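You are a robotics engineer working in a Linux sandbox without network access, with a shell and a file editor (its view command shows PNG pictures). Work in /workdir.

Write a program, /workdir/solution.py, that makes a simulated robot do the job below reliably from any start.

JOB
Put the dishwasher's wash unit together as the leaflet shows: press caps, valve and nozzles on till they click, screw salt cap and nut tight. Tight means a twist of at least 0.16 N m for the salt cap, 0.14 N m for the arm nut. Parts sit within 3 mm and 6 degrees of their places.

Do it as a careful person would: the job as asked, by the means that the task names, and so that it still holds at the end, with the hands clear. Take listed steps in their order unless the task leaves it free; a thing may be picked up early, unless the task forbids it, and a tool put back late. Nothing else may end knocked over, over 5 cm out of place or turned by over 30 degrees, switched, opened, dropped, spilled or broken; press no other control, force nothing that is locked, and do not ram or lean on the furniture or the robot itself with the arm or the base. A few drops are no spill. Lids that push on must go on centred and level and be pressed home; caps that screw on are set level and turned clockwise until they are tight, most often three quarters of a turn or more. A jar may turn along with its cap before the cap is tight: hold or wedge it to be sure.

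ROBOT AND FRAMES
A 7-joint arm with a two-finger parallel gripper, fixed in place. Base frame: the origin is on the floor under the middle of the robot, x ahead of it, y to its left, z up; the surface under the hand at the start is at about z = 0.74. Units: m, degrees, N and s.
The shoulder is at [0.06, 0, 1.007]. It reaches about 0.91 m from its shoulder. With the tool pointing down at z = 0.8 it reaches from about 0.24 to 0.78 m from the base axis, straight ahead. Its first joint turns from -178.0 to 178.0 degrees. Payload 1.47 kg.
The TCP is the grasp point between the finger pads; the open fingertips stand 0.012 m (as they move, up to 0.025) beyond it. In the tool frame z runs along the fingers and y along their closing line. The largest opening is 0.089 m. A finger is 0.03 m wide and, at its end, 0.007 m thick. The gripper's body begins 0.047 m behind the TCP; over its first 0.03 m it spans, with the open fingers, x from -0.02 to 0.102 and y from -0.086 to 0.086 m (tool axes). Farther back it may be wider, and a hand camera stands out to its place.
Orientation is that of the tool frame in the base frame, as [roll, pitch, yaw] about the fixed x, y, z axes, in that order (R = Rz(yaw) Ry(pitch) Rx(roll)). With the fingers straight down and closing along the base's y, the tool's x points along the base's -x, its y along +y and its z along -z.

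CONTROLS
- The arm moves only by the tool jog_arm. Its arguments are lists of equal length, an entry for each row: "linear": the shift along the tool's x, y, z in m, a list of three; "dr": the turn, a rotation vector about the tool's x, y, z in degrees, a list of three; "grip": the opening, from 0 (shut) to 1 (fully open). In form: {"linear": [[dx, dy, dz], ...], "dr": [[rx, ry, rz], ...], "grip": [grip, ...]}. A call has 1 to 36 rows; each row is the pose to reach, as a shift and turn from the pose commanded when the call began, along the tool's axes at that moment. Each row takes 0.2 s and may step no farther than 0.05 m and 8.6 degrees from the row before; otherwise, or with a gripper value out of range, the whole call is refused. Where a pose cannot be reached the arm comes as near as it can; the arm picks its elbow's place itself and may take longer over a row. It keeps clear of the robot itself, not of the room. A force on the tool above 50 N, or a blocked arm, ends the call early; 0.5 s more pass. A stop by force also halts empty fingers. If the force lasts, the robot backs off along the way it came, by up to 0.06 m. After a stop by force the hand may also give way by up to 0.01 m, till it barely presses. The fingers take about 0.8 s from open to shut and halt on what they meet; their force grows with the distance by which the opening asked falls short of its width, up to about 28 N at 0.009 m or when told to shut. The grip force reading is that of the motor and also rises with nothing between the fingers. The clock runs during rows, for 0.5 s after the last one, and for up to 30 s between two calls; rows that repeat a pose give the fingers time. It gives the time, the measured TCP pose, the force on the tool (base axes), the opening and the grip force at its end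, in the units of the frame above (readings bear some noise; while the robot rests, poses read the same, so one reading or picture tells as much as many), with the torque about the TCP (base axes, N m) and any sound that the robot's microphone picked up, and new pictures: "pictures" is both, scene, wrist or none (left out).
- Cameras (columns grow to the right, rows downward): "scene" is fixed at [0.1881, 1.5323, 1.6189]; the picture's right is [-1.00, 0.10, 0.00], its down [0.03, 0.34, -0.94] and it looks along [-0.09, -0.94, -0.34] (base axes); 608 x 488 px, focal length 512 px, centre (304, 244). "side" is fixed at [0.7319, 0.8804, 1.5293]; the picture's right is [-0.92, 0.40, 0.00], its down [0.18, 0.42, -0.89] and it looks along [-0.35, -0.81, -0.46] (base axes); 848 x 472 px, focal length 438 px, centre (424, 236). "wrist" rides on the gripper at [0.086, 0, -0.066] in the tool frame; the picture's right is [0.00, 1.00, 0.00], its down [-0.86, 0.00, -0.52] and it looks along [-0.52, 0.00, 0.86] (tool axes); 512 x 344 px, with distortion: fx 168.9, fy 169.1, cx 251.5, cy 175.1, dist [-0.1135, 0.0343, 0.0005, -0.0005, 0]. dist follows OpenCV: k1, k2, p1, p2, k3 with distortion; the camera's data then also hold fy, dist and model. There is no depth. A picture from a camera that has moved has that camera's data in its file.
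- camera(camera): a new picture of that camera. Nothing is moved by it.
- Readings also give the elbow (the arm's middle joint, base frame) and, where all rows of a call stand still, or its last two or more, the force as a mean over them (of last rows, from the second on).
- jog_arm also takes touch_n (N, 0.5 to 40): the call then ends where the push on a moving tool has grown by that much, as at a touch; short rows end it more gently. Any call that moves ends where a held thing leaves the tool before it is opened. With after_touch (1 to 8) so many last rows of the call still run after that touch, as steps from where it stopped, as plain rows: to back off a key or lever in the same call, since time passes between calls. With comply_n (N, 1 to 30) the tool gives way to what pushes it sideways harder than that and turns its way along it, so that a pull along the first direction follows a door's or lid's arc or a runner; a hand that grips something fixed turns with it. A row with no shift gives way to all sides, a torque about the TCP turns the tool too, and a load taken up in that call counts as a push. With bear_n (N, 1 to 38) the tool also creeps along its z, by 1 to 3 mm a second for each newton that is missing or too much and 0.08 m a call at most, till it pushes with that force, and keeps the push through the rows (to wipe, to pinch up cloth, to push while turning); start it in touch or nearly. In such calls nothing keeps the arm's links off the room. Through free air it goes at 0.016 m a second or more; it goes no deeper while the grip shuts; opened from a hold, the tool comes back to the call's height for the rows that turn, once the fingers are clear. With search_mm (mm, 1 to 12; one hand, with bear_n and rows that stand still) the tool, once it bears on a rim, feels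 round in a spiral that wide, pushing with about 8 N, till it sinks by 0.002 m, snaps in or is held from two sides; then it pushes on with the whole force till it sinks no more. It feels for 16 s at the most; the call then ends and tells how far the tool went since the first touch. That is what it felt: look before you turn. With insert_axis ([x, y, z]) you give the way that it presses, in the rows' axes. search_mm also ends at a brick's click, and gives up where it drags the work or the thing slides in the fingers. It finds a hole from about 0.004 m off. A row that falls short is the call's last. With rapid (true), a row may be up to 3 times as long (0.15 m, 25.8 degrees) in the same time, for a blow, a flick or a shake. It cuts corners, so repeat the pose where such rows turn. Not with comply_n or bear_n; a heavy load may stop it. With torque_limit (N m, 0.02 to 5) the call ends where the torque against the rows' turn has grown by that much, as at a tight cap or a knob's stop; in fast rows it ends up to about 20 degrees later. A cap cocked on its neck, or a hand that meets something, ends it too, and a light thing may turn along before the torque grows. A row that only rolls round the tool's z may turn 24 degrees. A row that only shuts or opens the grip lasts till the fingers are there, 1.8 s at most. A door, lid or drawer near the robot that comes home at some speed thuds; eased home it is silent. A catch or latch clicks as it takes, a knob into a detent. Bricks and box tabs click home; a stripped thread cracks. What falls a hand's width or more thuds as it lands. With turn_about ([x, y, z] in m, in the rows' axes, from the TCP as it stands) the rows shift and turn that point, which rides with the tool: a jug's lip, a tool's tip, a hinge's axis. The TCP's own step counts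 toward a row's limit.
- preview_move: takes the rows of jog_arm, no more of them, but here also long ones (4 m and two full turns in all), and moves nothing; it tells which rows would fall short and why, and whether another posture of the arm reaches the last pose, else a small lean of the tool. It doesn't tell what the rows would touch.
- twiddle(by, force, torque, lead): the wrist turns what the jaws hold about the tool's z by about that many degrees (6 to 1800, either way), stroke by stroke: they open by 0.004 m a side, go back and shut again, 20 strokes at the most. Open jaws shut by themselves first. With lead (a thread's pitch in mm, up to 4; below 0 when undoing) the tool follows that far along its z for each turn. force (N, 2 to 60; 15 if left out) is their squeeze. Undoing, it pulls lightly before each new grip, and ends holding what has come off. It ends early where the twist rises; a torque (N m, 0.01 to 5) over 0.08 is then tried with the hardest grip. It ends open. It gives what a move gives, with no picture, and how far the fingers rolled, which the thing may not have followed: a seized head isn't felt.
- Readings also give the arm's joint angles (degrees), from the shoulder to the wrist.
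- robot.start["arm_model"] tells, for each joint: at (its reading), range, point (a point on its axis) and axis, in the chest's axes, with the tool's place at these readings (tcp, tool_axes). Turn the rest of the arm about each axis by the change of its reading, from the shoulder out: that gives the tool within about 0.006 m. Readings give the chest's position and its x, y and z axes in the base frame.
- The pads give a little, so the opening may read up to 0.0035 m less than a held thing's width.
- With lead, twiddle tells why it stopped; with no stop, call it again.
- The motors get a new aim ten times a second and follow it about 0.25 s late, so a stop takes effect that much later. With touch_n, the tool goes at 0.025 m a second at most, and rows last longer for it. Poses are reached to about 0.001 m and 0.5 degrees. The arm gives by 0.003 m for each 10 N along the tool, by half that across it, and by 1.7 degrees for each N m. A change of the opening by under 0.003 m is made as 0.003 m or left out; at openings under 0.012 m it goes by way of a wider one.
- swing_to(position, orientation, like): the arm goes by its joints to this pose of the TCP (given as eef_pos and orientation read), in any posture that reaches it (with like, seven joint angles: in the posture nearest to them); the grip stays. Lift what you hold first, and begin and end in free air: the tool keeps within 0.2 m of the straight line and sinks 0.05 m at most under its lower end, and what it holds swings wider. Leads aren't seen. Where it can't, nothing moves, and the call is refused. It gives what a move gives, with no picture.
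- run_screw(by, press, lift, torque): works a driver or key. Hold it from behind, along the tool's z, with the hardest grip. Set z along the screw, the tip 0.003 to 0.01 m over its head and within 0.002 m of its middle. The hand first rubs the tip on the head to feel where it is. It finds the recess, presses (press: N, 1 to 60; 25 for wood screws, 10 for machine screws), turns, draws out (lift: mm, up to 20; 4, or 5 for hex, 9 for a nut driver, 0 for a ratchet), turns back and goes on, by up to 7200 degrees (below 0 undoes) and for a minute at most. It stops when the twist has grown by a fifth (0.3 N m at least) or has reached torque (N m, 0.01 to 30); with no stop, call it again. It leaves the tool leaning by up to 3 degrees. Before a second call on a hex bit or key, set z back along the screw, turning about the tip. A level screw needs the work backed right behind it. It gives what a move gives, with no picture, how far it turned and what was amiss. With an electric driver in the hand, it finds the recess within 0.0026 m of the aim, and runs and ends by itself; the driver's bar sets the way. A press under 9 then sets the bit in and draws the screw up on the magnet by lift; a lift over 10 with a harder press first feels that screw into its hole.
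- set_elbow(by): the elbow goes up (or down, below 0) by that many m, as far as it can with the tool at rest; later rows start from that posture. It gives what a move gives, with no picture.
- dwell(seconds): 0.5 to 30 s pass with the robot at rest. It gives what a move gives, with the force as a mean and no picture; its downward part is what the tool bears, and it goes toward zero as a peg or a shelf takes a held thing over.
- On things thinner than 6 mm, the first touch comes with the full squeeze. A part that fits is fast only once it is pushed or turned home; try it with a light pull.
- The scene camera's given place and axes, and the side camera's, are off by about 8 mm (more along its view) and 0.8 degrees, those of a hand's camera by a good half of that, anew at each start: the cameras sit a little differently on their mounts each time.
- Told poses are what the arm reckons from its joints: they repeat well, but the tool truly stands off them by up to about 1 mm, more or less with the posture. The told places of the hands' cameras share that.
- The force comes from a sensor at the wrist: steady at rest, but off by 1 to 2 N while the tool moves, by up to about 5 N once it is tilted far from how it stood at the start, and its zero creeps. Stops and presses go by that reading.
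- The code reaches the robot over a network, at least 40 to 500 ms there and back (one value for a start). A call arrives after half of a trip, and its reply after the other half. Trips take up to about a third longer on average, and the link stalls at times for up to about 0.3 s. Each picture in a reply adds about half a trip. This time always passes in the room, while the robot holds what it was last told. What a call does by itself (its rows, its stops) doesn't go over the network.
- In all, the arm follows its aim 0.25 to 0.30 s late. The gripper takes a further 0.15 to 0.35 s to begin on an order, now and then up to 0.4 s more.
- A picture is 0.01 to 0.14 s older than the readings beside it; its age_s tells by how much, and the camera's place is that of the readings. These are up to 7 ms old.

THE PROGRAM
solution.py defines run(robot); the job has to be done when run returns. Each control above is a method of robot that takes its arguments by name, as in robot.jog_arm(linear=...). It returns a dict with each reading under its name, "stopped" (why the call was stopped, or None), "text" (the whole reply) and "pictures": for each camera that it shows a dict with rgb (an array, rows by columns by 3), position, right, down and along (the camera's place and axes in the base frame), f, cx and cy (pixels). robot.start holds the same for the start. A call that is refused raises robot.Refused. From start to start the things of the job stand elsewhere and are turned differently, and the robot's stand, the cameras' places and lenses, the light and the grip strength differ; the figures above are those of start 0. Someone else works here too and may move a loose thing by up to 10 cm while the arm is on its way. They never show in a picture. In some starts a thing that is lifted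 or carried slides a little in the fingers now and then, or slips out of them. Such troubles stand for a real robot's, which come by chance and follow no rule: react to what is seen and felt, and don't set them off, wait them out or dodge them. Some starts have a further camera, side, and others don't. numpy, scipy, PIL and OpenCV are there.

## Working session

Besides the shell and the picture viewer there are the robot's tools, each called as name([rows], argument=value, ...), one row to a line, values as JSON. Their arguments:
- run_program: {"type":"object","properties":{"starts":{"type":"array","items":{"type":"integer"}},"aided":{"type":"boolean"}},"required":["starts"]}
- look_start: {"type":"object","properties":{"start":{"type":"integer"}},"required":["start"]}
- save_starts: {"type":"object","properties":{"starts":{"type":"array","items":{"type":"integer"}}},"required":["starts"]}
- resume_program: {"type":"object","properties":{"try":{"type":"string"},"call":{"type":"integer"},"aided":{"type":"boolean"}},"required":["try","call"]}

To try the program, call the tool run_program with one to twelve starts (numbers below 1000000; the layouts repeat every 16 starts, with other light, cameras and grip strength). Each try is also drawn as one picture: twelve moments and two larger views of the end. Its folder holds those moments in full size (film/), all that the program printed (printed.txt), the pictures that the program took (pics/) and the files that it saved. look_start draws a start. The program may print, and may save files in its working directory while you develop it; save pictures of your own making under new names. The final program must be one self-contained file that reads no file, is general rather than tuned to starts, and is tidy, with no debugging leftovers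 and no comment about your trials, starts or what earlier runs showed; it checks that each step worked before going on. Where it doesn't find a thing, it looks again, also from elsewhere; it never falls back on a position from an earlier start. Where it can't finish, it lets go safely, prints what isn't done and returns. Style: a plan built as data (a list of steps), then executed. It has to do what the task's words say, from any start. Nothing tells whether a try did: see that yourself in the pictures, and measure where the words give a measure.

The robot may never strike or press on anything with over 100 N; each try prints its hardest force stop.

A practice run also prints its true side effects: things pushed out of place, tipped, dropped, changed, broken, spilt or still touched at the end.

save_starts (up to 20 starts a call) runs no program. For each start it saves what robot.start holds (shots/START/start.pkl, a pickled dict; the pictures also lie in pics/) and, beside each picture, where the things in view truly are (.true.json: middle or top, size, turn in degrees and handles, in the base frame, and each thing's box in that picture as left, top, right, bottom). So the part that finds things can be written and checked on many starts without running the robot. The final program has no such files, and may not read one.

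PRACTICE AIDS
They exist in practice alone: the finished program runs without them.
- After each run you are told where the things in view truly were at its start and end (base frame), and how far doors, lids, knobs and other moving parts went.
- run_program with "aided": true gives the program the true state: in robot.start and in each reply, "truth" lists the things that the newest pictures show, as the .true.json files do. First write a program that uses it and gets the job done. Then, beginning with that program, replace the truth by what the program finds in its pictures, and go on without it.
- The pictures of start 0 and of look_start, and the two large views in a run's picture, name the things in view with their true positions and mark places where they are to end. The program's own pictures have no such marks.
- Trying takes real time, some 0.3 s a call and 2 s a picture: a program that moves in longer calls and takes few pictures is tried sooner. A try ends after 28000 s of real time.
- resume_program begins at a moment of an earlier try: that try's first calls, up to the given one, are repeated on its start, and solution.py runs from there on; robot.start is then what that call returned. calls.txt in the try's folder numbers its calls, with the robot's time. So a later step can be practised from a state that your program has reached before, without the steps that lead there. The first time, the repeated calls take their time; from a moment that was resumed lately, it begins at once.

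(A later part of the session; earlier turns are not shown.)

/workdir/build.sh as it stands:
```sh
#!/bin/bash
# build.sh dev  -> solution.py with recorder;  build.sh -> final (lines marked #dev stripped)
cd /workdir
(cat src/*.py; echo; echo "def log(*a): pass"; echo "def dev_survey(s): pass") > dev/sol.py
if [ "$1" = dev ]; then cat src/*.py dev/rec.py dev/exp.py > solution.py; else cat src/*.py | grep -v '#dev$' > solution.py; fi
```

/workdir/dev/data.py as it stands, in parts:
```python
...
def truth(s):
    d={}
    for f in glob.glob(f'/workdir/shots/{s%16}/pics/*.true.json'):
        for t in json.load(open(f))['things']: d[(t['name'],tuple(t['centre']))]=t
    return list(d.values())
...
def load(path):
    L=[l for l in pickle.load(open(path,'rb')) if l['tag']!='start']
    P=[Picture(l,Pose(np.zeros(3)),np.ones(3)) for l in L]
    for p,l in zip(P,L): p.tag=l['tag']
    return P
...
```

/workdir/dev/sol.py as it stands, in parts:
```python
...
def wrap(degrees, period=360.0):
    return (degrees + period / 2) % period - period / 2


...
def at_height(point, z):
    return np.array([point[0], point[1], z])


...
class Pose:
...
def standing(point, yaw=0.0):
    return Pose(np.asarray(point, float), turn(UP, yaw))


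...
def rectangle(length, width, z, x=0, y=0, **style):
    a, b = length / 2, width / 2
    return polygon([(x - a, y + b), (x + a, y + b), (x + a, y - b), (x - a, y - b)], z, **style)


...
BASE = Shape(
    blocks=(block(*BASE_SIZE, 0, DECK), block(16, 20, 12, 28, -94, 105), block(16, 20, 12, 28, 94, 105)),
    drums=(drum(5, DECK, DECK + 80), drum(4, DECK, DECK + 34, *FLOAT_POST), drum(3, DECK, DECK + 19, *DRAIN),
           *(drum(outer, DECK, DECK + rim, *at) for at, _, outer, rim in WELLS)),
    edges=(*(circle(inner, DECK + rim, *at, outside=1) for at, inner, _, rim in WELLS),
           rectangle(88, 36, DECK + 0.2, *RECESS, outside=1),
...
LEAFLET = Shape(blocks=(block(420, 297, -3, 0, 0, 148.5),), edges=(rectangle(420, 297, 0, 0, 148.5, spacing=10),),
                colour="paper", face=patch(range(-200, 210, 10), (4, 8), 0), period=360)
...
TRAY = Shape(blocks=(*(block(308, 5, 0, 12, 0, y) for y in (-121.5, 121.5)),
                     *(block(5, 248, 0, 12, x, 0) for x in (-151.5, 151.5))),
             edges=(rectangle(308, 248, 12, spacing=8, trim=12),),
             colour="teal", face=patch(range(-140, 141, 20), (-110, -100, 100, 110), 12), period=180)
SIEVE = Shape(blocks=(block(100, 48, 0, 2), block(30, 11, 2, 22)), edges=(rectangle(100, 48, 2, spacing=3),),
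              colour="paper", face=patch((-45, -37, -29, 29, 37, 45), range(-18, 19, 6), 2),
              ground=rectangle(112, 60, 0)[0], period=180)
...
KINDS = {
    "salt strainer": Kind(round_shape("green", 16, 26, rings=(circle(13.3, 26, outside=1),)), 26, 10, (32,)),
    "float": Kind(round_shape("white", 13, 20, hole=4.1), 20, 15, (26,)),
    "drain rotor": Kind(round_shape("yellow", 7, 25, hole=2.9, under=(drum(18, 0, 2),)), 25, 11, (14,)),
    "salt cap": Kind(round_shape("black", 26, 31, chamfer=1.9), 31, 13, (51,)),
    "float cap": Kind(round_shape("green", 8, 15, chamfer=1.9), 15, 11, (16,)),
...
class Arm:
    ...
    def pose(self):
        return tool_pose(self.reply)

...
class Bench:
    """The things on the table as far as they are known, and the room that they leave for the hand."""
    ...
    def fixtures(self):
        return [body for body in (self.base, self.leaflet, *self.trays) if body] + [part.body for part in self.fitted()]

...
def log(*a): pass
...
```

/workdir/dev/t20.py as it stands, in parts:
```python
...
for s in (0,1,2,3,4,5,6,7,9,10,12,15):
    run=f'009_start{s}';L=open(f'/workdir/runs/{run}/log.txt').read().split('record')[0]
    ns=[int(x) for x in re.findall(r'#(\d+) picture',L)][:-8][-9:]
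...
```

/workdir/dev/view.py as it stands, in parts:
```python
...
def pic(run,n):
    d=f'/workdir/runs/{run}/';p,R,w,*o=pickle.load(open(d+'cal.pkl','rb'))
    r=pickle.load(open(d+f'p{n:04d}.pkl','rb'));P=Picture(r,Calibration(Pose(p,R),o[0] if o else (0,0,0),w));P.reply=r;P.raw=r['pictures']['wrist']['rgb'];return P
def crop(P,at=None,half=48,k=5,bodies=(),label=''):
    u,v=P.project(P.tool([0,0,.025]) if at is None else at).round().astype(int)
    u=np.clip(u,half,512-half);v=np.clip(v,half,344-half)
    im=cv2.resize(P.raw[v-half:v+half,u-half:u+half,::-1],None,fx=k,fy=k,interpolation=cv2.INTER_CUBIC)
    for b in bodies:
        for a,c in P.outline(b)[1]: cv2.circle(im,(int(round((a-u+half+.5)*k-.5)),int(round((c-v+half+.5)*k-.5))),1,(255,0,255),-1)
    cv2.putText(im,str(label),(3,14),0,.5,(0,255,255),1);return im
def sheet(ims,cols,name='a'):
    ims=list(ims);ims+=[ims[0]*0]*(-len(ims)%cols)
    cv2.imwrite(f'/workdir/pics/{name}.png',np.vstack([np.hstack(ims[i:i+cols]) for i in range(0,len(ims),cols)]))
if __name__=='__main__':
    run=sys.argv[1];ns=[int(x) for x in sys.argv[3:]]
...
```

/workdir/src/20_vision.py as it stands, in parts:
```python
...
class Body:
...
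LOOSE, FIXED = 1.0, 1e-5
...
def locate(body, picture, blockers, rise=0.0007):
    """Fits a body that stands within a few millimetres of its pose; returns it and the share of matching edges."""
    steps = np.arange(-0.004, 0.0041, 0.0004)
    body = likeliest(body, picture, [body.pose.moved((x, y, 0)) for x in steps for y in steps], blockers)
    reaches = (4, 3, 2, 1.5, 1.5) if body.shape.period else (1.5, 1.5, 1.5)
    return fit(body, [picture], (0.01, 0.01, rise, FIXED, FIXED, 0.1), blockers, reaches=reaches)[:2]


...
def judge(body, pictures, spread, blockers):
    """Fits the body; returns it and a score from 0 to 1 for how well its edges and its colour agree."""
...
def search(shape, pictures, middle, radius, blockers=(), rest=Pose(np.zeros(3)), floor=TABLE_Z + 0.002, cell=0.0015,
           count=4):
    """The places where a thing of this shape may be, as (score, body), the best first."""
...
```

View /workdir/pics/a.png

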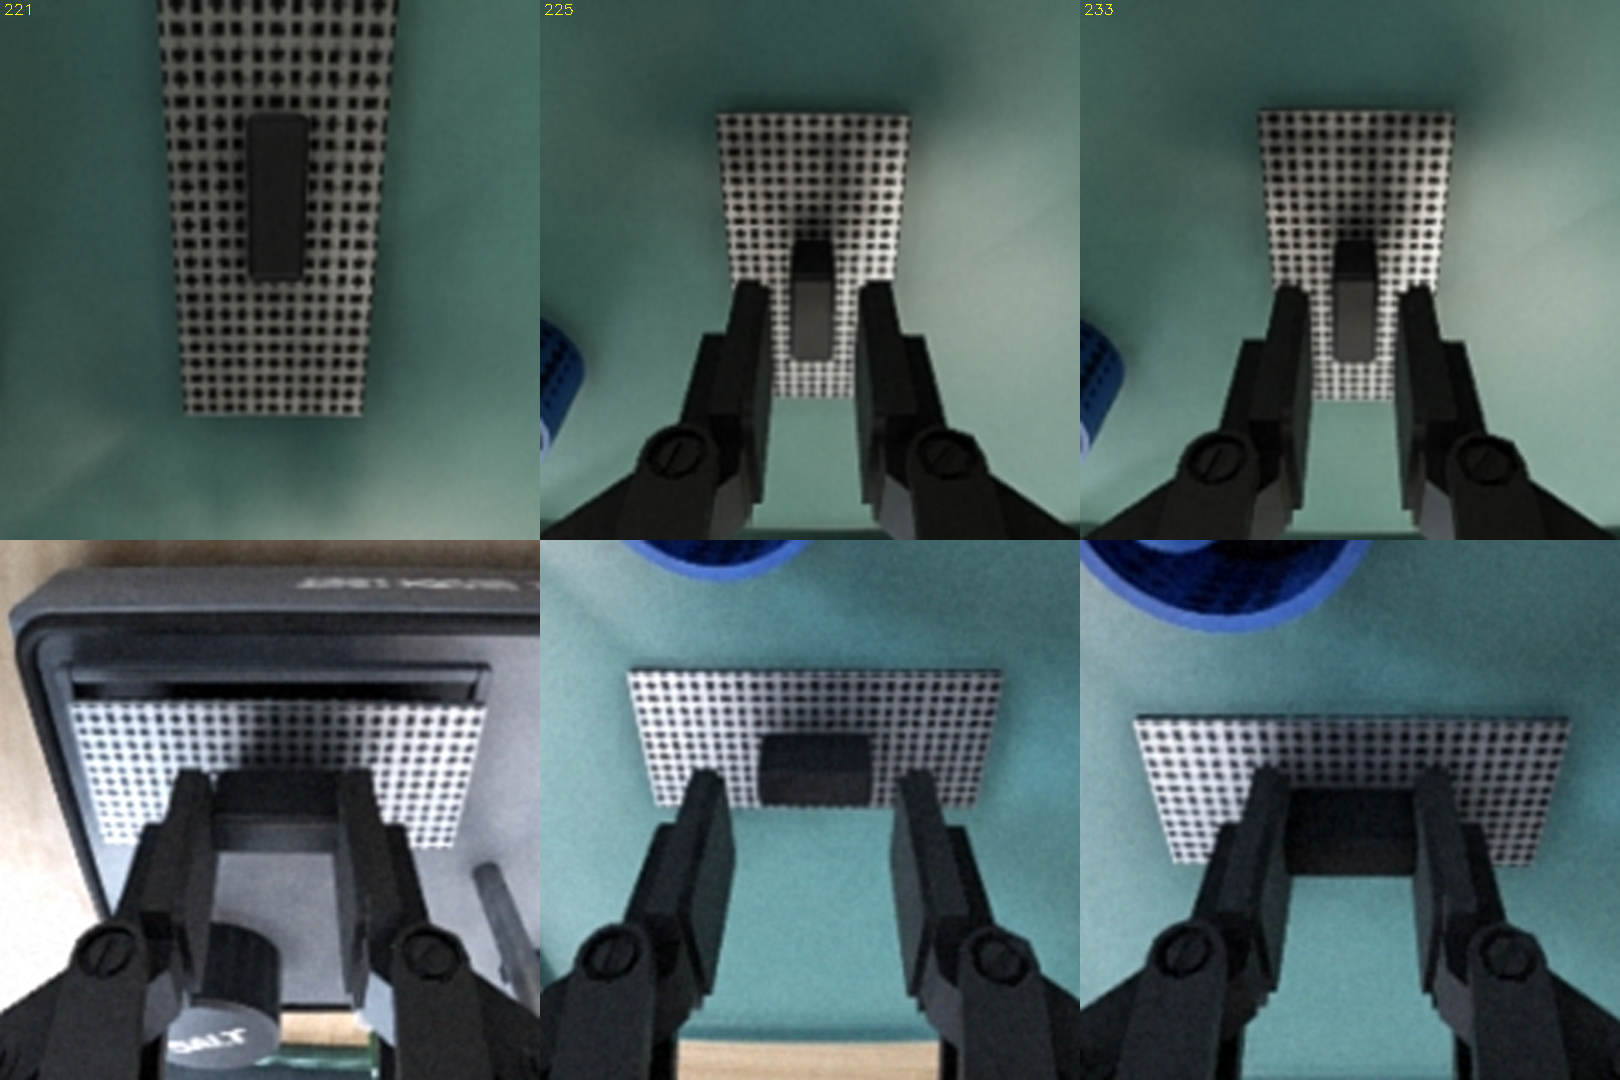

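```bash
cd /workdir; ./build.sh dev; cd dev; cat > t23.py <<'E'
from view import *
import re,copy
def pairs():
    for s in (0,1,2,3,4,5,6,7,9,10,12,15):
        run=f'009_start{s}';head='';n=0;nad=None;c=0
        for l in open(f'/workdir/runs/{run}/log.txt'):
            t=l.strip()
            if l.startswith('====='): head=t
            if 'sieve' not in head: continue
            if t.endswith('picture'): n=int(t[1:].split()[0])
            if t.startswith('nadir'): nad=n
            if t.startswith('hover') and nad and c<3: c+=1; yield run,nad,n
H=rectangle(30,11,22,spacing=2.5,trim=1.5,outside=1)
variants={'plain':(lambda P:P.image,SIEVE),
 'close7':(lambda P:cv2.morphologyEx(P.image,cv2.MORPH_CLOSE,np.ones((7,7))),SIEVE),
 'close7h':(lambda P:cv2.morphologyEx(P.image,cv2.MORPH_CLOSE,np.ones((7,7))),replace(SIEVE,details=(H,))),
 'chroma':(lambda P:2.5*(P.image/P.white-(P.image/P.white).mean(2,keepdims=True)).astype(np.float32),SIEVE)}
if __name__=='__main__':
  for run,a,b in pairs():
    A,B=pic(run,a),pic(run,b)
    f=search(SIEVE,[A],A.camera.p,.08,floor=.744)
    if not f or f[0][0]<.3: print(run,a,'none');continue
    b0=standing(at_height(f[0][1].pose.p,.744),f[0][1].pose.yaw)
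    out=f'{run[9:]:>2} {a} '
    for name,(fn,sh) in variants.items():
        A2,B2=copy.copy(A),copy.copy(B);A2.image,B2.image=fn(A),fn(B)
        x,m=locate(Body(sh,b0),A2,[]);y,k=locate(Body(sh,standing(at_height(x.pose.p,.744),x.pose.yaw)),B2,[])
        d=x.pose.R.T@(y.pose.p-x.pose.p)*1e3
        out+=f'| z{(x.pose.p[2]-.744)*1e3:4.1f},{(y.pose.p[2]-.744)*1e3:4.1f} d{d[0]:4.1f},{d[1]:4.1f} y{wrap(y.pose.yaw-x.pose.yaw):4.1f} m{min(m,k):.1f} '
    print(out)
E
python3 t23.py
```

```text
 0 256 | z-3.0,-1.2 d-3.6, 0.1 y 0.3 m0.6 | z-3.2,-1.6 d-2.5, 0.1 y 0.2 m0.6 | z-3.3,-1.6 d-5.1, 0.0 y-0.2 m0.6 | z 0.5, 0.8 d-3.0,-0.3 y-0.1 m0.6 
 1 257 | z-1.3, 0.4 d 0.1, 0.6 y-0.4 m0.8 | z-0.1, 1.6 d-0.1, 0.4 y-0.3 m0.6 | z-0.6, 1.0 d-0.1, 0.7 y 0.1 m0.6 | z 0.7, 1.0 d-0.3, 0.3 y 0.3 m0.8 
 1 268 | z-2.7,-1.6 d-3.2,-1.8 y-0.9 m0.9 | z-2.3,-2.1 d-0.5,-2.6 y-1.0 m0.7 | z-0.8,-2.3 d-1.6,-2.7 y-1.2 m0.6 | z 0.6, 1.7 d 0.4, 1.1 y 0.3 m0.9 
 1 316 | z-0.8,-1.3 d 0.7, 1.1 y-0.1 m0.9 | z-1.1, 1.8 d 0.5,-0.1 y-0.5 m0.5 | z-0.6,-0.0 d-0.2, 0.3 y 0.0 m0.6 | z 0.7, 1.8 d-0.0,-1.0 y-0.2 m1.0 
 2 205 | z-0.4,-0.0 d-0.1, 2.3 y 1.7 m0.8 | z 0.2, 1.3 d 0.1, 1.2 y 0.9 m0.7 | z 0.3, 1.4 d 0.2, 1.2 y 0.8 m0.8 | z 1.0, 1.3 d 0.2,-0.1 y-0.1 m1.0 
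 2 216 | z-0.4, 0.5 d-0.2, 0.4 y-0.2 m0.8 | z 0.2,-1.9 d 1.7, 1.9 y-0.1 m0.7 | z-0.2,-2.1 d 1.8, 2.1 y 0.1 m0.6 | z 1.1, 1.7 d 0.1,-1.0 y-0.1 m1.0 
 3 260 | z-0.4, 0.4 d-0.1, 0.8 y-0.0 m0.9 | z-0.0, 1.3 d 0.3, 0.7 y 0.3 m0.7 | z 0.1, 0.8 d 0.1, 0.8 y 0.4 m0.7 | z 0.9, 1.3 d 0.1, 0.1 y 0.3 m1.0 
 3 273 | z-2.7,-2.3 d-7.2, 0.2 y-0.2 m0.5 | z-2.1,-2.2 d-3.1, 0.1 y-0.4 m0.5 | z-2.2,-2.4 d-5.9, 0.1 y-0.4 m0.5 | z 0.4,-0.4 d-2.1, 0.2 y-0.2 m0.5 
 3 277 | z-2.9,-2.1 d-4.9, 0.0 y-0.1 m0.5 | z-2.1,-2.0 d-6.9,-0.0 y-0.2 m0.5 | z-2.1,-2.0 d-6.2,-0.1 y-0.4 m0.5 | z 0.4,-0.2 d-3.6,-0.0 y-0.0 m0.5 
 4 250 | z-0.3,-1.3 d-1.1, 1.3 y-0.0 m0.9 | z 0.3,-2.1 d-1.9, 2.0 y 0.1 m0.7 | z-0.7,-1.7 d 0.9, 2.2 y 0.5 m0.6 | z 1.0, 1.6 d-0.1,-1.0 y-0.0 m1.0 
 5 831 | z-4.1,-2.6 d-6.5, 0.2 y 0.2 m0.9 | z-3.5,-2.4 d-7.5, 0.2 y-0.0 m0.8 | z-3.4,-2.3 d-7.4, 0.2 y-0.0 m0.7 | z-0.3,-0.1 d-10.7, 0.4 y 0.0 m0.8 
 5 873 | z-1.4, 1.5 d 0.6, 0.6 y-0.1 m0.9 | z-1.2, 1.4 d-4.6, 0.4 y 0.1 m0.8 | z-1.2, 0.7 d-1.2, 0.4 y-0.0 m0.7 | z-0.0, 0.3 d 3.4, 0.1 y-0.3 m0.4 
 5 877 | z-0.8, 1.0 d 6.8,-0.6 y 0.6 m0.7 | z-1.7, 1.2 d-0.1,-0.1 y 0.3 m0.6 | z-2.3, 1.0 d-4.9, 0.1 y 0.4 m0.5 | z-0.5, 0.0 d 4.3,-1.0 y 0.1 m0.4 
 6 210 | z-2.2, 0.0 d 0.9, 2.1 y 0.7 m0.7 | z-0.1, 1.3 d 0.4, 1.4 y 0.2 m0.7 | z 0.1,-0.3 d 0.3, 1.3 y 0.0 m0.7 | z 1.3, 1.2 d 0.3, 0.4 y-0.1 m1.0 
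 6 223 | z-3.4,-2.3 d-2.3, 0.5 y-0.0 m1.0 | z-2.8,-2.3 d 0.2, 0.5 y-0.4 m0.9 | z-1.9,-2.2 d-0.4, 0.4 y-0.3 m0.8 | z 0.7, 0.7 d 0.5, 0.5 y-0.2 m1.0 
 6 227 | z-3.5,-2.5 d-5.4, 0.1 y 0.1 m0.9 | z-2.9,-2.1 d 0.4, 0.3 y-0.5 m1.0 | z-1.9,-1.9 d-0.2, 0.1 y-0.6 m0.8 | z 0.8, 0.8 d 0.5, 0.1 y-0.0 m1.0 
 7 231 | z-1.7, 0.4 d 0.9, 0.8 y-0.2 m0.9 | z 0.2, 0.6 d 0.0, 0.9 y-0.5 m0.8 | z-0.0,-0.8 d-0.2, 1.4 y-0.5 m0.6 | z 1.2, 1.3 d 0.2, 0.0 y-0.4 m0.9 
 7 244 | z-2.1,-1.2 d-0.2, 2.3 y-0.1 m0.9 | z-0.1, 1.5 d 0.1, 0.8 y-0.4 m0.6 | z-0.3, 1.1 d 0.2, 1.1 y-0.4 m0.6 | z 1.4, 1.4 d 0.1,-0.3 y-0.2 m1.0 
 9 248 | z-0.0,-0.0 d 0.2, 0.9 y-0.2 m0.9 | z 0.7, 1.1 d 0.5, 0.6 y-0.0 m0.6 | z 0.1,-2.2 d 0.5, 0.6 y-0.2 m0.6 | z 1.1, 0.7 d 0.3, 0.6 y-0.2 m1.0 
 9 259 | z-2.9,-1.9 d-4.1, 0.2 y 0.3 m0.6 | z-2.0,-1.9 d-1.5, 0.0 y 0.1 m0.6 | z-2.0,-1.4 d-7.7, 0.1 y 0.1 m0.7 | z 0.4,-0.4 d-3.3, 0.1 y-0.1 m0.5 
 9 263 | z-2.5,-2.2 d-5.3,-0.2 y 0.2 m0.6 | z-2.0,-2.0 d-3.1,-0.3 y 0.2 m0.6 | z-1.9,-1.7 d-4.2,-0.3 y 0.2 m0.6 | z 0.3,-0.5 d-4.1,-0.0 y 0.2 m0.5 
10 213 | z-3.2,-2.3 d 5.8, 0.2 y 0.2 m0.7 | z-2.6,-2.1 d-6.3, 0.4 y-0.9 m0.7 | z-2.8,-2.6 d-6.4, 0.3 y-0.2 m0.6 | z 0.1,-0.6 d-5.6, 0.1 y-0.3 m0.5 
12 236 | z-0.3, 0.7 d 1.6, 0.4 y-0.5 m0.8 | z 0.3, 1.9 d 0.2,-0.1 y-0.4 m0.6 | z-0.3, 1.8 d 0.4, 0.1 y-0.3 m0.6 | z 1.2, 1.7 d 0.1,-0.9 y 0.2 m1.0 
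15 230 | z-3.2,-2.2 d-6.2,-0.1 y-0.1 m0.6 | z-2.5,-2.4 d-1.2,-0.2 y-0.2 m0.7 | z-2.5,-1.9 d-3.7,-0.2 y-0.4 m0.5 | z 0.5, 0.4 d 0.8,-0.1 y 0.2 m0.6 
15 300 | z-3.1,-2.4 d-0.4,-0.2 y-0.1 m1.0 | z-2.4,-1.4 d 0.7,-0.2 y-0.1 m1.0 | z-1.8,-1.5 d 0.4,-0.1 y-0.3 m0.8 | z 1.1, 1.0 d 0.5,-0.2 y 0.2 m1.0 
15 304 | z-3.1,-2.4 d-0.3, 0.1 y-0.0 m1.0 | z-2.5,-1.4 d 0.9,-0.1 y-0.1 m1.0 | z-1.8,-1.5 d 0.4, 0.1 y-0.3 m0.8 | z 0.9, 1.1 d 0.8,-0.0 y 0.1 m1.0 
```

```bash
cd /workdir/dev; cat > t24.py <<'E'
from t23 import *
ims=[]
for run,a,b in pairs():
    if (run[9:],a) not in (('0',256),('3',273),('10',213),('5',831)): continue
    A,B=pic(run,a),pic(run,b)
    f=search(SIEVE,[A],A.camera.p,.08,floor=.744)
    b0=standing(at_height(f[0][1].pose.p,.744),f[0][1].pose.yaw)
    for P in (A,B):
        P.image=variants['chroma'][0](P)
        x,m=locate(Body(SIEVE,b0),P,[])
        ims.append(crop(P,at=b0.p,half=85,k=2,bodies=[x],label=run[9:]))
sheet(ims,4)
E
python3 t24.py
```

```text
(no output)
```

View /workdir/pics/a.png

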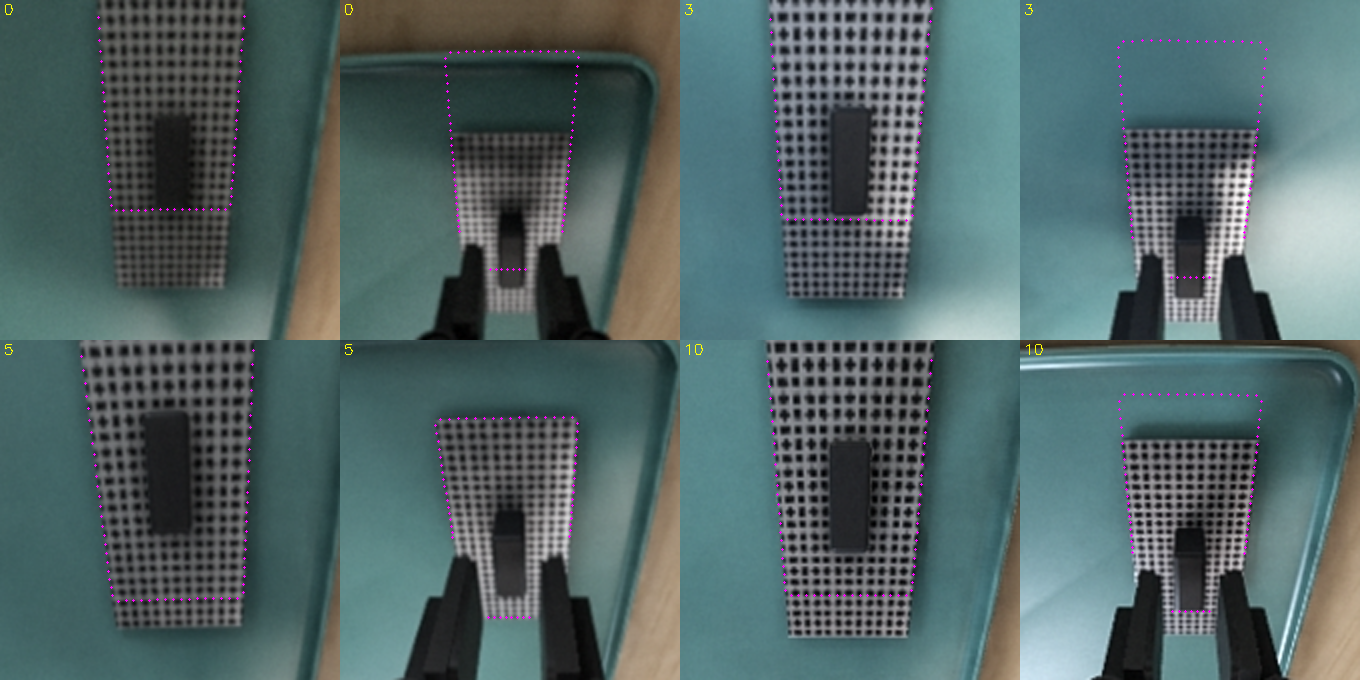

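```bash
cd /workdir; for s in 0 1 2 3 4 5 7 10 12 15; do echo -n "$s: "; awk '/^=====/{h=$0} /  check|  down|  seen|stirred/{ if (h ~ /sieve/) printf "%s;", $0}' runs/009_start$s/log.txt | sed -e 's/  */ /g' -e 's/F \[[^]]*\]//g' -e 's/seen \([-0-9.]*\) [^;]*;/s\1/g' -e 's/stirred \([0-9]\) \[[^]]*\]/st/g' | cut -c1-420; echo; done; sed -n 40,130p runs/009_start5/log.txt | cut -c1-175
```

```text
0:  s-1.01 s-0.35 down [0.74 0.06] 5.1 ; st 4.2 ; st 4.0 ; st 1.5 ; check [-0.69 0.82 0.22] -0.2 0.94;

1:  s-0.42 s-0.22 s0.76 down [-0.48 0.05] 7.1 ; st 6.3 ; st 6.3 ; st 5.9 ; st 5.8 ; st 5.6 ; st 5.4 ; s0.22 s-0.35 down [-0.05 0.47] 0.1 ; check [0.72 0.19 1.09] -0.2 1.0;

2:  s-1.0 s-0.31 s0.79 down [ 0.22 -0.18] 0.8 ; check [ 0.41 -0.35 0.95] 0.1 0.94;

3:  s-0.51 s-0.94 s-0.67 down [ 0.21 -0.38] 5.3 ; st 4.9 ; st 4.7 ; st 4.3 ; st 3.7 ; st 4.0 ; st 3.5 ; st 3.7 ; st 3.4 ; st 3.2 ; st 2.9 ; st 3.1 ; st 2.7 ; st 3.2 ; st 2.9 ; st 1.4 ; st 1.2 ; st 0.5 ; check [0. 0. 0.] 0.0 0.0; check [ 0.43 0.32 -0.38] -0.0 0.53;

4:  s-0.17 s1.37 down [0.64 0.77] -0.4 ; check [0.15 0.48 1.03] -0.2 0.96;

5:  s-0.64 s0.26 down [0.28 0.43] 5.6 ; st 2.6 ; check [0. 0. 0.] 0.0 0.0; check [-0.59 0.13 -2.01] -0.0 0.0; check [ 0.1 -0.46 -1.04] 0.0 0.0; s-0.57 s-0.68 s-0.16 down [0.76 0.71] 5.0 ; st 2.5 ; check [0. 0. 0.] 0.0 0.0; check [-0.55 0.22 -1.8 ] 0.0 0.0; check [ 0.42 -0.76 -2.15] -0.0 0.0; s-0.8 s-0.66 s-0.04 down [0.25 0.14] 5.4 ; st 3.0 ; check [0. 0. 0.] 0.0 0.0; check [-0.46 0.04 -1.16] 0.0 0.0; check [ 0.17 -0.47

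7:  s-1.3 s-0.48 s0.06 down [-0.76 -0.05] 0.4 ; check [-0.55 0.42 1.48] -0.3 0.83;

10:  s-1.14 s-0.03 down [ 0.11 -0.24] -0.1 ; check [-0. 0.68 4.71] -0.2 0.99;

12:  s-0.52 s0.23 down [1.02 0.36] 0.5 ; check [0.15 0.06 1.89] -0.1 1.0;

15:  s-0.84 s-0.85 down [0.69 0.68] 4.9 ; st 4.6 ; st 4.1 ; st 3.7 ; st 3.4 ; st 2.3 ; st 2.3 ; st 2.2 ; st 2.1 ; st 2.0 ; st 2.2 ; st 1.8 ; st 2.0 ; st 2.3 ; st 1.7 ; st 1.9 ; st 2.1 ; st 1.5 ; s-0.98 s-0.86 down [ 0.72 -0.18] 5.1 ; st 4.9 ; st 5.0 ; st 4.2 ; st 2.2 ; check [0. 0. 0.] 0.0 0.0; check [ 0.4 -0.71 -0.44] -0.3 0.99;

   record blue nozzle [555.36 -22.87 744.  ] 0.93
   record blue nozzle [699.92  20.74 744.  ] 0.92
   record blue nozzle [576.44  19.33 744.  ] 0.85
   record orange nozzle [591.51 -64.3  744.  ] 0.84
   record blue nozzle [591.93  49.37 744.  ] 0.84
   record orange nozzle [640.76  37.62 744.  ] 0.83
   record float [251.68 449.79 744.  ] 0.82
   record arm nut [655.14 -14.9  744.  ] 0.81
   record sump sieve [231.89 620.73 744.  ] 0.8
   record salt cap [ 78.52 485.38 744.  ] 0.76
   record check valve [203.97 391.97 744.  ] 0.76
   record float cap [301.18 518.33 744.  ] 0.74
   record salt strainer [787.88 221.67 740.  ] 0.73
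   record spray arm [586.88 115.51 744.  ] 0.72
   record drain rotor [138.17 560.64 744.  ] 0.71
   record drain cover [198.91 508.5  744.  ] 0.71
   record bearing ring [539.75 155.54 740.  ] 0.67
   record coarse filter [143.81 429.48 744.  ] 0.64
base [425.5  295.13 740.  ] 139.04201852149566 leaflet [525.09 569.21 742.92] missing ['fine filter', 'feed tower']
===== lay the salt strainer (96, 52)
  #39 t123 jog_arm 11  p[704.3, 196.9, 809.8] F[0.0, 0.3, 0.2] Tz-0.01 w88.9/0 j3,7 54,21
  #40 picture
   nadir [ 1.49 -1.22  1.67] 1.0 0.7
  #41 t126 jog_arm 8  p[785.4, 218.3, 798.3] F[-0.1, 0.1, 0.1] Tz-0.02 w41.3/0 j3,7 48,13
  #42 picture
   hover [-0.9  -0.16 -0.26] 0.93
  #43 t128 jog_arm 6 {'touch_n': 4} p[785.4, 219.4, 776.4] F[-0.1, 0.2, 0.3] Tz-0.01 w41.3/0 j3,7 48,14
  #44 t129 jog_arm 1  p[785.4, 219.5, 776.7] F[-0.2, 0.1, 0.5] Tz-0.02 w32.5/28 j3,7 48,14
   in hand [-2.49  0.25 36.84] roll 0 tilt 10
  #45 picture
   seen -0.76 [ 0.2  0.8 -0. ] 0.99 70
  #46 t132 jog_arm 10  p[696.2, 143.2, 812.8] F[-3.8, -2.1, 16.5] Tz-0.04 w32.5/28 j3,7 55,30
   TROUBLE the arm did not get there (it fell short)
  #47 t134 jog_arm 8  p[698.2, 144.0, 805.7] F[-3.7, -0.9, 22.1] Tz0.01 w31.8/27 j3,7 54,30
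  #48 t135 jog_arm 18 {'touch_n': 3} p[697.7, 143.2, 802.4] F[-0.1, 0.0, 0.4] Tz-0.01 w31.8/28 j3,7 54,30 stopped in row 4: the force on the tool changed by as much as was ask
  #49 t138 jog_arm 9  p[695.1, 143.6, 800.6] F[-1.4, -0.3, 13.1] Tz-0.02 w31.8/28 j3,7 54,30
  #50 t139 jog_arm 1  p[695.5, 144.1, 800.6] F[-0.7, -0.2, 0.5] Tz-0.01 w41.3/0 j3,7 54,30
  #51 t141 jog_arm 5  p[692.7, 141.8, 835.5] F[-0.3, 0.1, 0.2] Tz-0.02 w41.3/0 j3,7 56,28
  #52 t143 jog_arm 9  p[693.7, 142.4, 1120.1] F[-0.6, 0.2, 0.2] Tz-0.02 w41.3/0 j3,7 59,14
  #53 t145 swing_t 0 {'position': [0.45, 0.09, 1.12], 'orientation': [180.0, 0.0, 12.66], 'like': [12.66, 0.0, 0.0, 100.0, 0.0, 80.0, 0.0]} p[449.6, 87.7, 1119.9] F[-0.3, 0.0,
  #54 t148 jog_arm 12  p[368.0, 159.8, 898.2] F[-0.3, 0.3, 0.4] Tz-0.04 w41.3/0 j3,7 8,-6
  #55 picture
  #56 t151 jog_arm 7  p[487.7, 253.3, 898.5] F[-0.1, -0.2, 0.3] Tz-0.02 w41.3/0 j3,7 12,-0
  #57 picture
  #58 t153 jog_arm 7  p[397.1, 364.1, 899.2] F[-0.3, 0.2, 0.3] Tz-0.04 w41.3/0 j3,7 21,-0
  #59 picture
  #60 t155 jog_arm 7  p[282.6, 267.2, 898.4] F[-0.1, 0.0, 0.1] Tz-0.03 w41.3/0 j3,7 17,-12
  #61 picture
   base [-1.15 -0.71 -0.62] 0.08 0.99 362
  #62 t158 jog_arm 13  p[590.3, 45.5, 897.6] F[-0.2, 0.3, 0.3] Tz-0.03 w41.3/0 j3,7 3,0
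  #63 picture
  #64 t161 jog_arm 7  p[735.3, 76.7, 897.4] F[0.0, 0.4, 0.3] Tz-0.04 w41.3/0 j3,7 3,1
  #65 picture
  #66 t163 jog_arm 7  p[703.0, 219.8, 898.7] F[-0.1, 0.2, 0.2] Tz-0.03 w41.3/0 j3,7 7,3
  #67 picture
  #68 t165 jog_arm 7  p[558.3, 184.9, 898.6] F[0.1, 0.2, 0.3] Tz-0.03 w41.3/0 j3,7 9,2
  #69 picture
   struck salt strainer
   record feed tower [645.6 259.2 740. ] 0.9
  #70 t170 jog_arm 7  p[589.2, 44.4, 898.7] F[0.0, 0.2, 0.1] Tz-0.03 w41.3/0 j3,7 2,-0
  #71 picture
  #72 t172 jog_arm 7  p[736.1, 75.9, 898.6] F[-0.3, 0.2, 0.2] Tz-0.03 w41.3/0 j3,7 2,1
  #73 picture
  #74 t175 jog_arm 7  p[703.7, 219.6, 898.9] F[0.0, 0.3, 0.3] Tz-0.04 w41.3/0 j3,7 6,3
  #75 picture
  #76 t177 jog_arm 7  p[557.7, 185.3, 898.6] F[-0.2, 0.2, 0.4] Tz-0.03 w41.3/0 j3,7 8,2
  #77 picture
  #78 t182 jog_arm 13  p[231.3, 372.4, 899.0] F[-0.3, 0.2, 0.5] Tz-0.04 w41.3/0 j3,7 26,-13
  #79 picture
  #80 t185 jog_arm 7  p[273.2, 517.7, 898.4] F[-0.1, 0.5, 0.3] Tz-0.04 w41.3/0 j3,7 30,9
  #81 picture
  #82 t187 jog_arm 7  p[133.6, 554.5, 898.8] F[0.0, 0.3, 0.3] Tz-0.03 w41.3/0 j3,7 37,11
  #83 picture
  #84 t189 jog_arm 7  p[97.8, 409.0, 898.8] F[0.1, 0.4, 0.3] Tz-0.03 w41.3/0 j3,7 33,-17
  #85 picture
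  #86 t196 jog_arm 19  p[524.4, -23.9, 900.0] F[-0.2, 0.3, 0.3] Tz-0.03 w41.3/0 j3,7 -0,-0
  #87 picture
  #88 t198 jog_arm 7  p[670.9, -12.1, 898.3] F[0.0, 0.1, 0.2] Tz-0.02 w41.3/0 j3,7 1,1
  #89 picture
  #90 t200 jog_arm 7  p[656.0, 132.2, 898.7] F[-0.1, 0.5, 0.2] Tz-0.05 w41.3/0 j3,7 6,2
  #91 picture
  #92 t203 jog_arm 7  p[507.6, 115.9, 898.1] F[-0.1, 0.3, 0.2] Tz-0.04 w41.3/0 j3,7 8,-1
  #93 picture
  #94 t207 jog_arm 7  p[367.6, 160.3, 898.9] F[-0.1, 0.4, 0.2] Tz-0.05 w41.3/0 j3,7 10,-8
  #95 picture
  #96 t210 jog_arm 7  p[485.8, 252.0, 898.1] F[0.0, 0.4, 0.0] Tz-0.04 w41.3/0 j3,7 16,0
  #97 picture
  #98 t212 jog_arm 7  p[395.9, 363.6, 899.2] F[-0.3, 0.5, 0.3] Tz-0.06 w41.3/0 j3,7 24,-1
  #99 picture
  #100 t214 jog_arm 7  p[282.2, 267.1, 898.9] F[0.0, 0.7, 0.0] Tz-0.05 w41.3/0 j3,7 18,-14
  #101 picture
```

```bash
cd /workdir/dev; grep -n "check" ../runs/009_start5/log.txt | sed -n 1,14p | cut -c1-80; grep -B3 "  check \[-0.59  0.13" ../runs/009_start5/log.txt | cut -c1-100; python3 - <<'E'
from view import *
print([(t['name'],t['centre']) for t in truth(5) if t['name'] in('fine filter','feed tower')])
for s in (0,1,2,3,4,5,6,7,9,10,12,15): print(s,pickle.load(open(f'/workdir/runs/009_start{s}/cal.pkl','rb'))[2],end='; ')
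E
grep -n picture ../runs/009_start5/log.txt | head -20 | tr '\n' ' '; python3 view.py 009_start5 full 31 33 35 37 23 25
```

```text
50:   record check valve [203.97 391.97 744.  ] 0.76
302:   check [-1.06  0.42  0.74] -0.0 0.92
327:   check [0.9  0.21 0.78] 0.0 0.98
675:   check [-0.46  0.16  0.23] -0.0 0.83
711:   check [ 0.59  0.29 -0.52] -0.0 0.97
1013:===== press the check valve (-32, 60)
1064:   check [-0.85  0.54  0.73] 0.0 0.85
1095:   check [0. 0. 0.] 0.0 0.0
1099:   check [-0.59  0.13 -2.01] -0.0 0.0
1103:   check [ 0.1  -0.46 -1.04] 0.0 0.0
1190:   check [0. 0. 0.] 0.0 0.0
1194:   check [-0.55  0.22 -1.8 ] 0.0 0.0
1198:   check [ 0.42 -0.76 -2.15] -0.0 0.0
1404:   check [0. 0. 0.] 0.0 0.0
  #848 t1474 jog_arm 23  p[324.1, 413.4, 856.2] F[-0.3, 0.4, -0.1] Tz0.01 w19.9/0 j3,7 12,82
  #849 picture
   base [ 0.75 -0.72 -0.59] -0.07 0.99 114
   check [-0.59  0.13 -2.01] -0.0 0.0
[('fine filter', [0.081, 0.487, 0.76]), ('feed tower', [0.648, 0.259, 0.761])]
0 [0.99 1.   1.01]; 1 [0.94 0.98 1.08]; 2 [0.99 1.01 1.  ]; 3 [0.96 0.99 1.06]; 4 [1.01 0.98 1.01]; 5 [0.96 0.99 1.05]; 6 [1.   1.01 0.99]; 7 [0.99 1.   1.01]; 9 [0.94 0.99 1.07]; 10 [0.95 0.99 1.06]; 12 [0.98 1.   1.03]; 15 [0.99 0.99 1.02]; 5:  #4 picture 7:  #6 picture 9:  #8 picture 11:  #10 picture 13:  #12 picture 15:  #14 picture 17:  #16 picture 19:  #18 picture 21:  #20 picture 23:  #22 picture 25:  #24 picture 27:  #26 picture 29:  #28 picture 31:  #30 picture 33:  #32 picture 35:  #34 picture 37:  #36 picture 39:  #38 picture 61:  #40 picture 64:  #42 picture Traceback (most recent call last):
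  File "/workdir/dev/view.py", line 18, in <module>
    if sys.argv[2]=='full': sheet([cv2.putText(pic(run,n).raw[:300,:,::-1].copy(),str(n),(3,14),0,.5,(0,255,255),1) for n in ns],min(3,len(ns)))
                                               ~~~^^^^^^^
  File "/workdir/dev/view.py", line 5, in pic
    r=pickle.load(open(d+f'p{n:04d}.pkl','rb'));P=Picture(r,Calibration(Pose(p,R),o[0] if o else (0,0,0),w));P.reply=r;P.raw=r['pictures']['wrist']['rgb'];return P
                  ~~~~^^^^^^^^^^^^^^^^^^^^^^^^
FileNotFoundError: [Errno 2] No such file or directory: '/workdir/runs/009_start5/p0031.pkl'
```

View /workdir/pics/a.png

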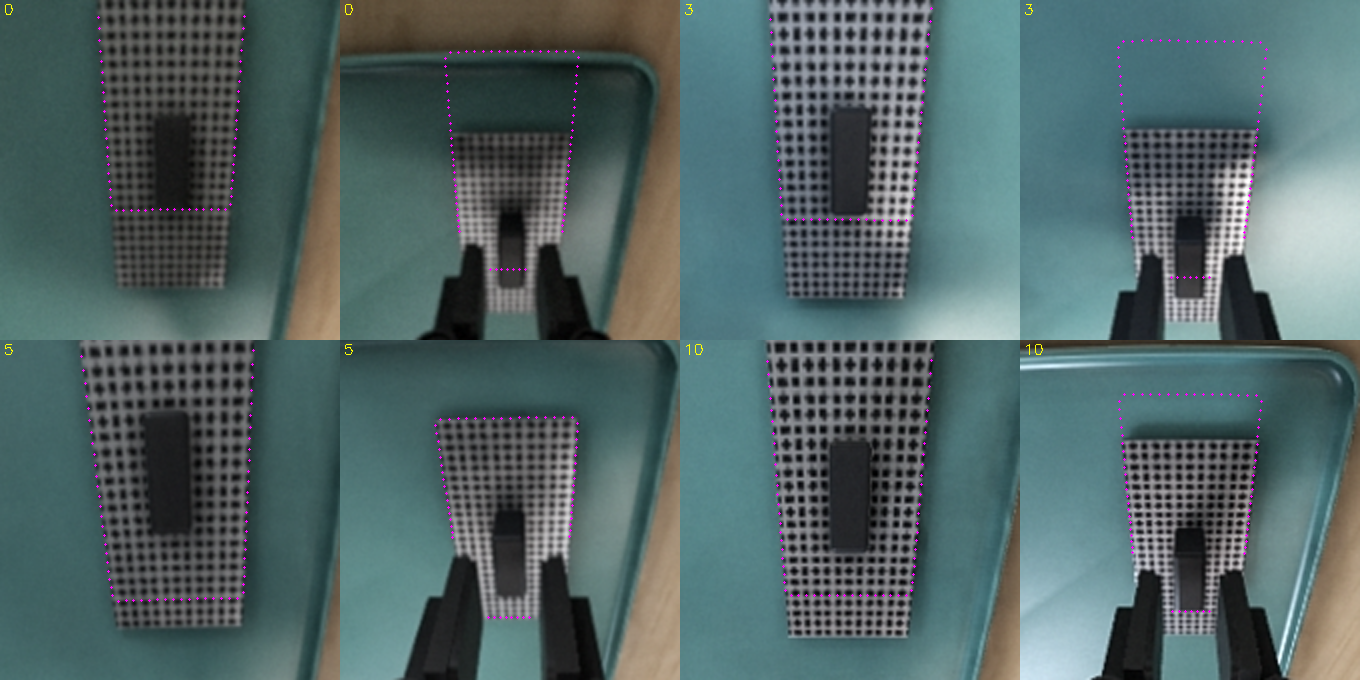

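```bash
cd /workdir/dev; python3 view.py 009_start5 full 24 30 34 36 69 849
```

```text
(no output)
```

View /workdir/pics/a.png

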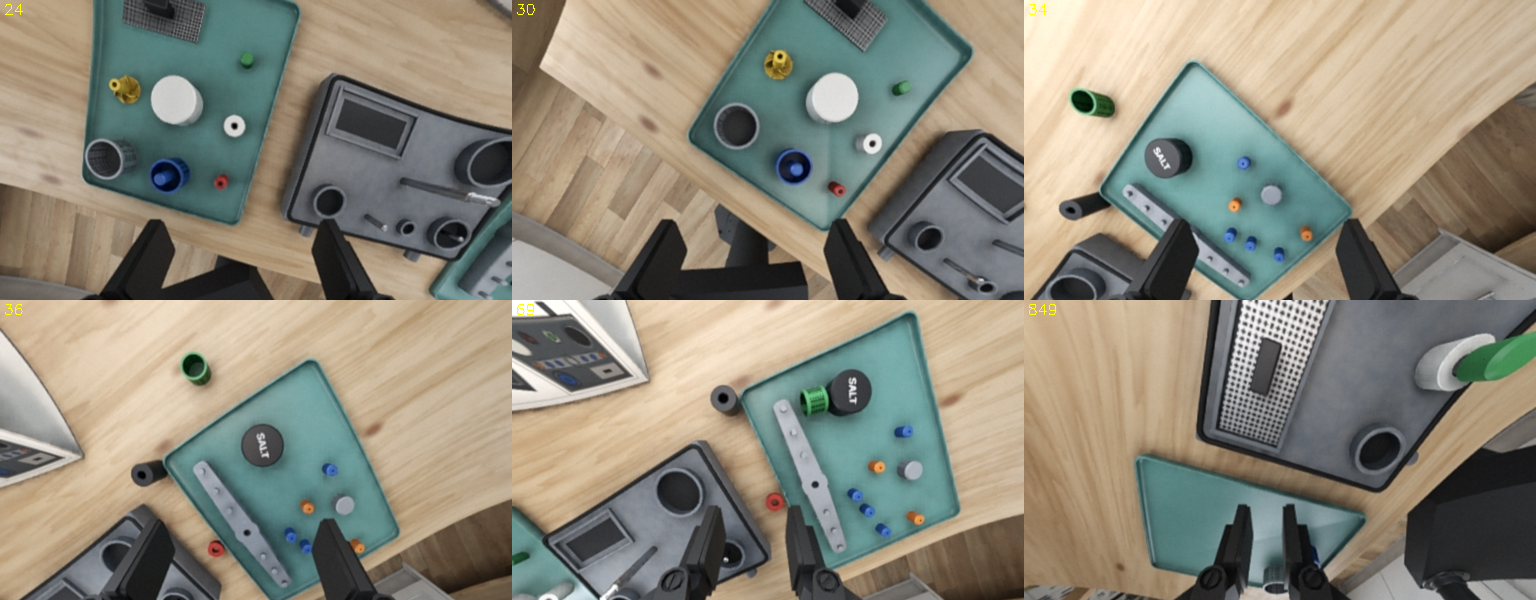

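```bash
cd /workdir/dev; cat > survey.py <<'E'
from view import *
import re
RUNS=sorted([d for d in os.listdir('/workdir/runs') if re.match(r'0(08|09|1\d|2\d)_start',d) and os.path.exists(f'/workdir/runs/{d}/bench.pkl')])
def survey_pics(run):
    ns=[]
    for l in open(f'/workdir/runs/{run}/log.txt'):
        if l.startswith('=====') and 'survey' not in l: break
        if l.strip().endswith('picture'): ns.append(int(l.strip()[1:].split()[0]))
    return ns
def bench_of(run):
    d=pickle.load(open(f'/workdir/runs/{run}/bench.pkl','rb'));b=Bench()
    b.base=Body(BASE,Pose(*d['base']));b.trays=[Body(TRAY,Pose(*t)) for t in d['trays']];b.leaflet=d['leaflet'] and Body(LEAFLET,Pose(*d['leaflet']));return b
def tname(t): return {'bare spray arm':'spray arm'}.get(t['name'],t['name'])
E
cat > t25.py <<'E'
from survey import *
from multiprocessing import Pool
def one(run):
    s=int(run.split('start')[1]);b=bench_of(run);P=[pic(run,n) for n in survey_pics(run)[-12:]];out=[]
    for t in truth(s):
        n=tname(t)
        if n not in KINDS and n!='nozzle': continue
        pose=standing(at_height(t['centre'],t['foot_top_z'][0]),t['yaw']);row={}
        for k,K in KINDS.items():
            if (K.shape.period or n in('spray arm','sump sieve')) and k!=n: continue
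            body,sc=judge(Body(K.shape,pose),P,[0.01,0.01,0.002,FIXED,FIXED,0.1],b.fixtures())
            if abs(body.pose.p[2]-pose.p[2])<.012: row[k]=sc
        if n=='nozzle': n=max(('blue nozzle','orange nozzle'),key=lambda k:row.get(k,0))
        out.append((run,n,row))
    return out
if __name__=='__main__':
    R=sum(Pool(2).map(one,[r for r in RUNS if r<'010']),[]);pickle.dump(R,open('/tmp/conf.pkl','wb'))
    for n in KINDS:
        own=np.array([r.get(n,0) for _,m,r in R if m==n]);
        riv={}
        for run,m,r in R:
            if m==n:
                for k,v in r.items():
                    if k!=n and v>0.3: riv.setdefault(k,[]).append((round(v,2),round(r.get(n,0),2),run[2]+run[9:]))
        print(n,len(own),np.sort(own)[:3].round(2),np.median(own).round(2),{k:(len(v),sorted(v)[-2:]) for k,v in riv.items()})
E
time python3 t25.py | sed -e 's/np.float64//g'
```

```text
salt strainer 22 [0.61 0.65 0.66] 0.82 {'float cap': (11, [((0.42), (0.73), '815'), ((0.43), (0.65), '90')])}
float 22 [0.82 0.91 0.92] 0.94 {'arm nut': (20, [((0.73), (0.96), '93'), ((0.77), (0.97), '815')])}
drain rotor 22 [0.68 0.88 0.89] 0.92 {}
salt cap 22 [0.62 0.62 0.7 ] 0.77 {'fine filter': (4, [((0.34), (0.72), '82'), ((0.35), (0.73), '92')]), 'arm nut': (1, [((0.3), (0.77), '912')])}
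float cap 19 [0.66 0.69 0.77] 0.82 {}
drain cover 22 [0.72 0.91 0.92] 0.95 {}
fine filter 22 [0.7  0.86 0.87] 0.89 {'salt cap': (22, [((0.8), (0.93), '83'), ((0.83), (0.92), '93')]), 'feed tower': (9, [((0.36), (0.91), '915'), ((0.38), (0.93), '83')])}
check valve 22 [0.75 0.77 0.78] 0.84 {'bearing ring': (1, [((0.3), (0.86), '915')])}
sump sieve 22 [0.73 0.75 0.78] 0.84 {}
coarse filter 22 [0.66 0.69 0.72] 0.78 {'blue nozzle': (13, [((0.41), (0.82), '816'), ((0.42), (0.84), '814')])}
feed tower 22 [0.44 0.66 0.68] 0.88 {'arm nut': (2, [((0.35), (0.69), '89'), ((0.37), (0.68), '99')])}
bearing ring 22 [0.69 0.91 0.91] 0.97 {}
spray arm 22 [0.68 0.7  0.7 ] 0.75 {}
arm nut 22 [0.69 0.76 0.78] 0.82 {'float': (19, [((0.51), (0.81), '912'), ((0.57), (0.78), '816')])}
blue nozzle 3 [0.88 0.89 0.92] 0.89 {}
orange nozzle 21 [0.75 0.76 0.77] 0.87 {'drain rotor': (3, [((0.31), (0.91), '816'), ((0.39), (0.77), '90')])}
real	1m35.317s
user	2m50.870s
sys	0m2.347s
```

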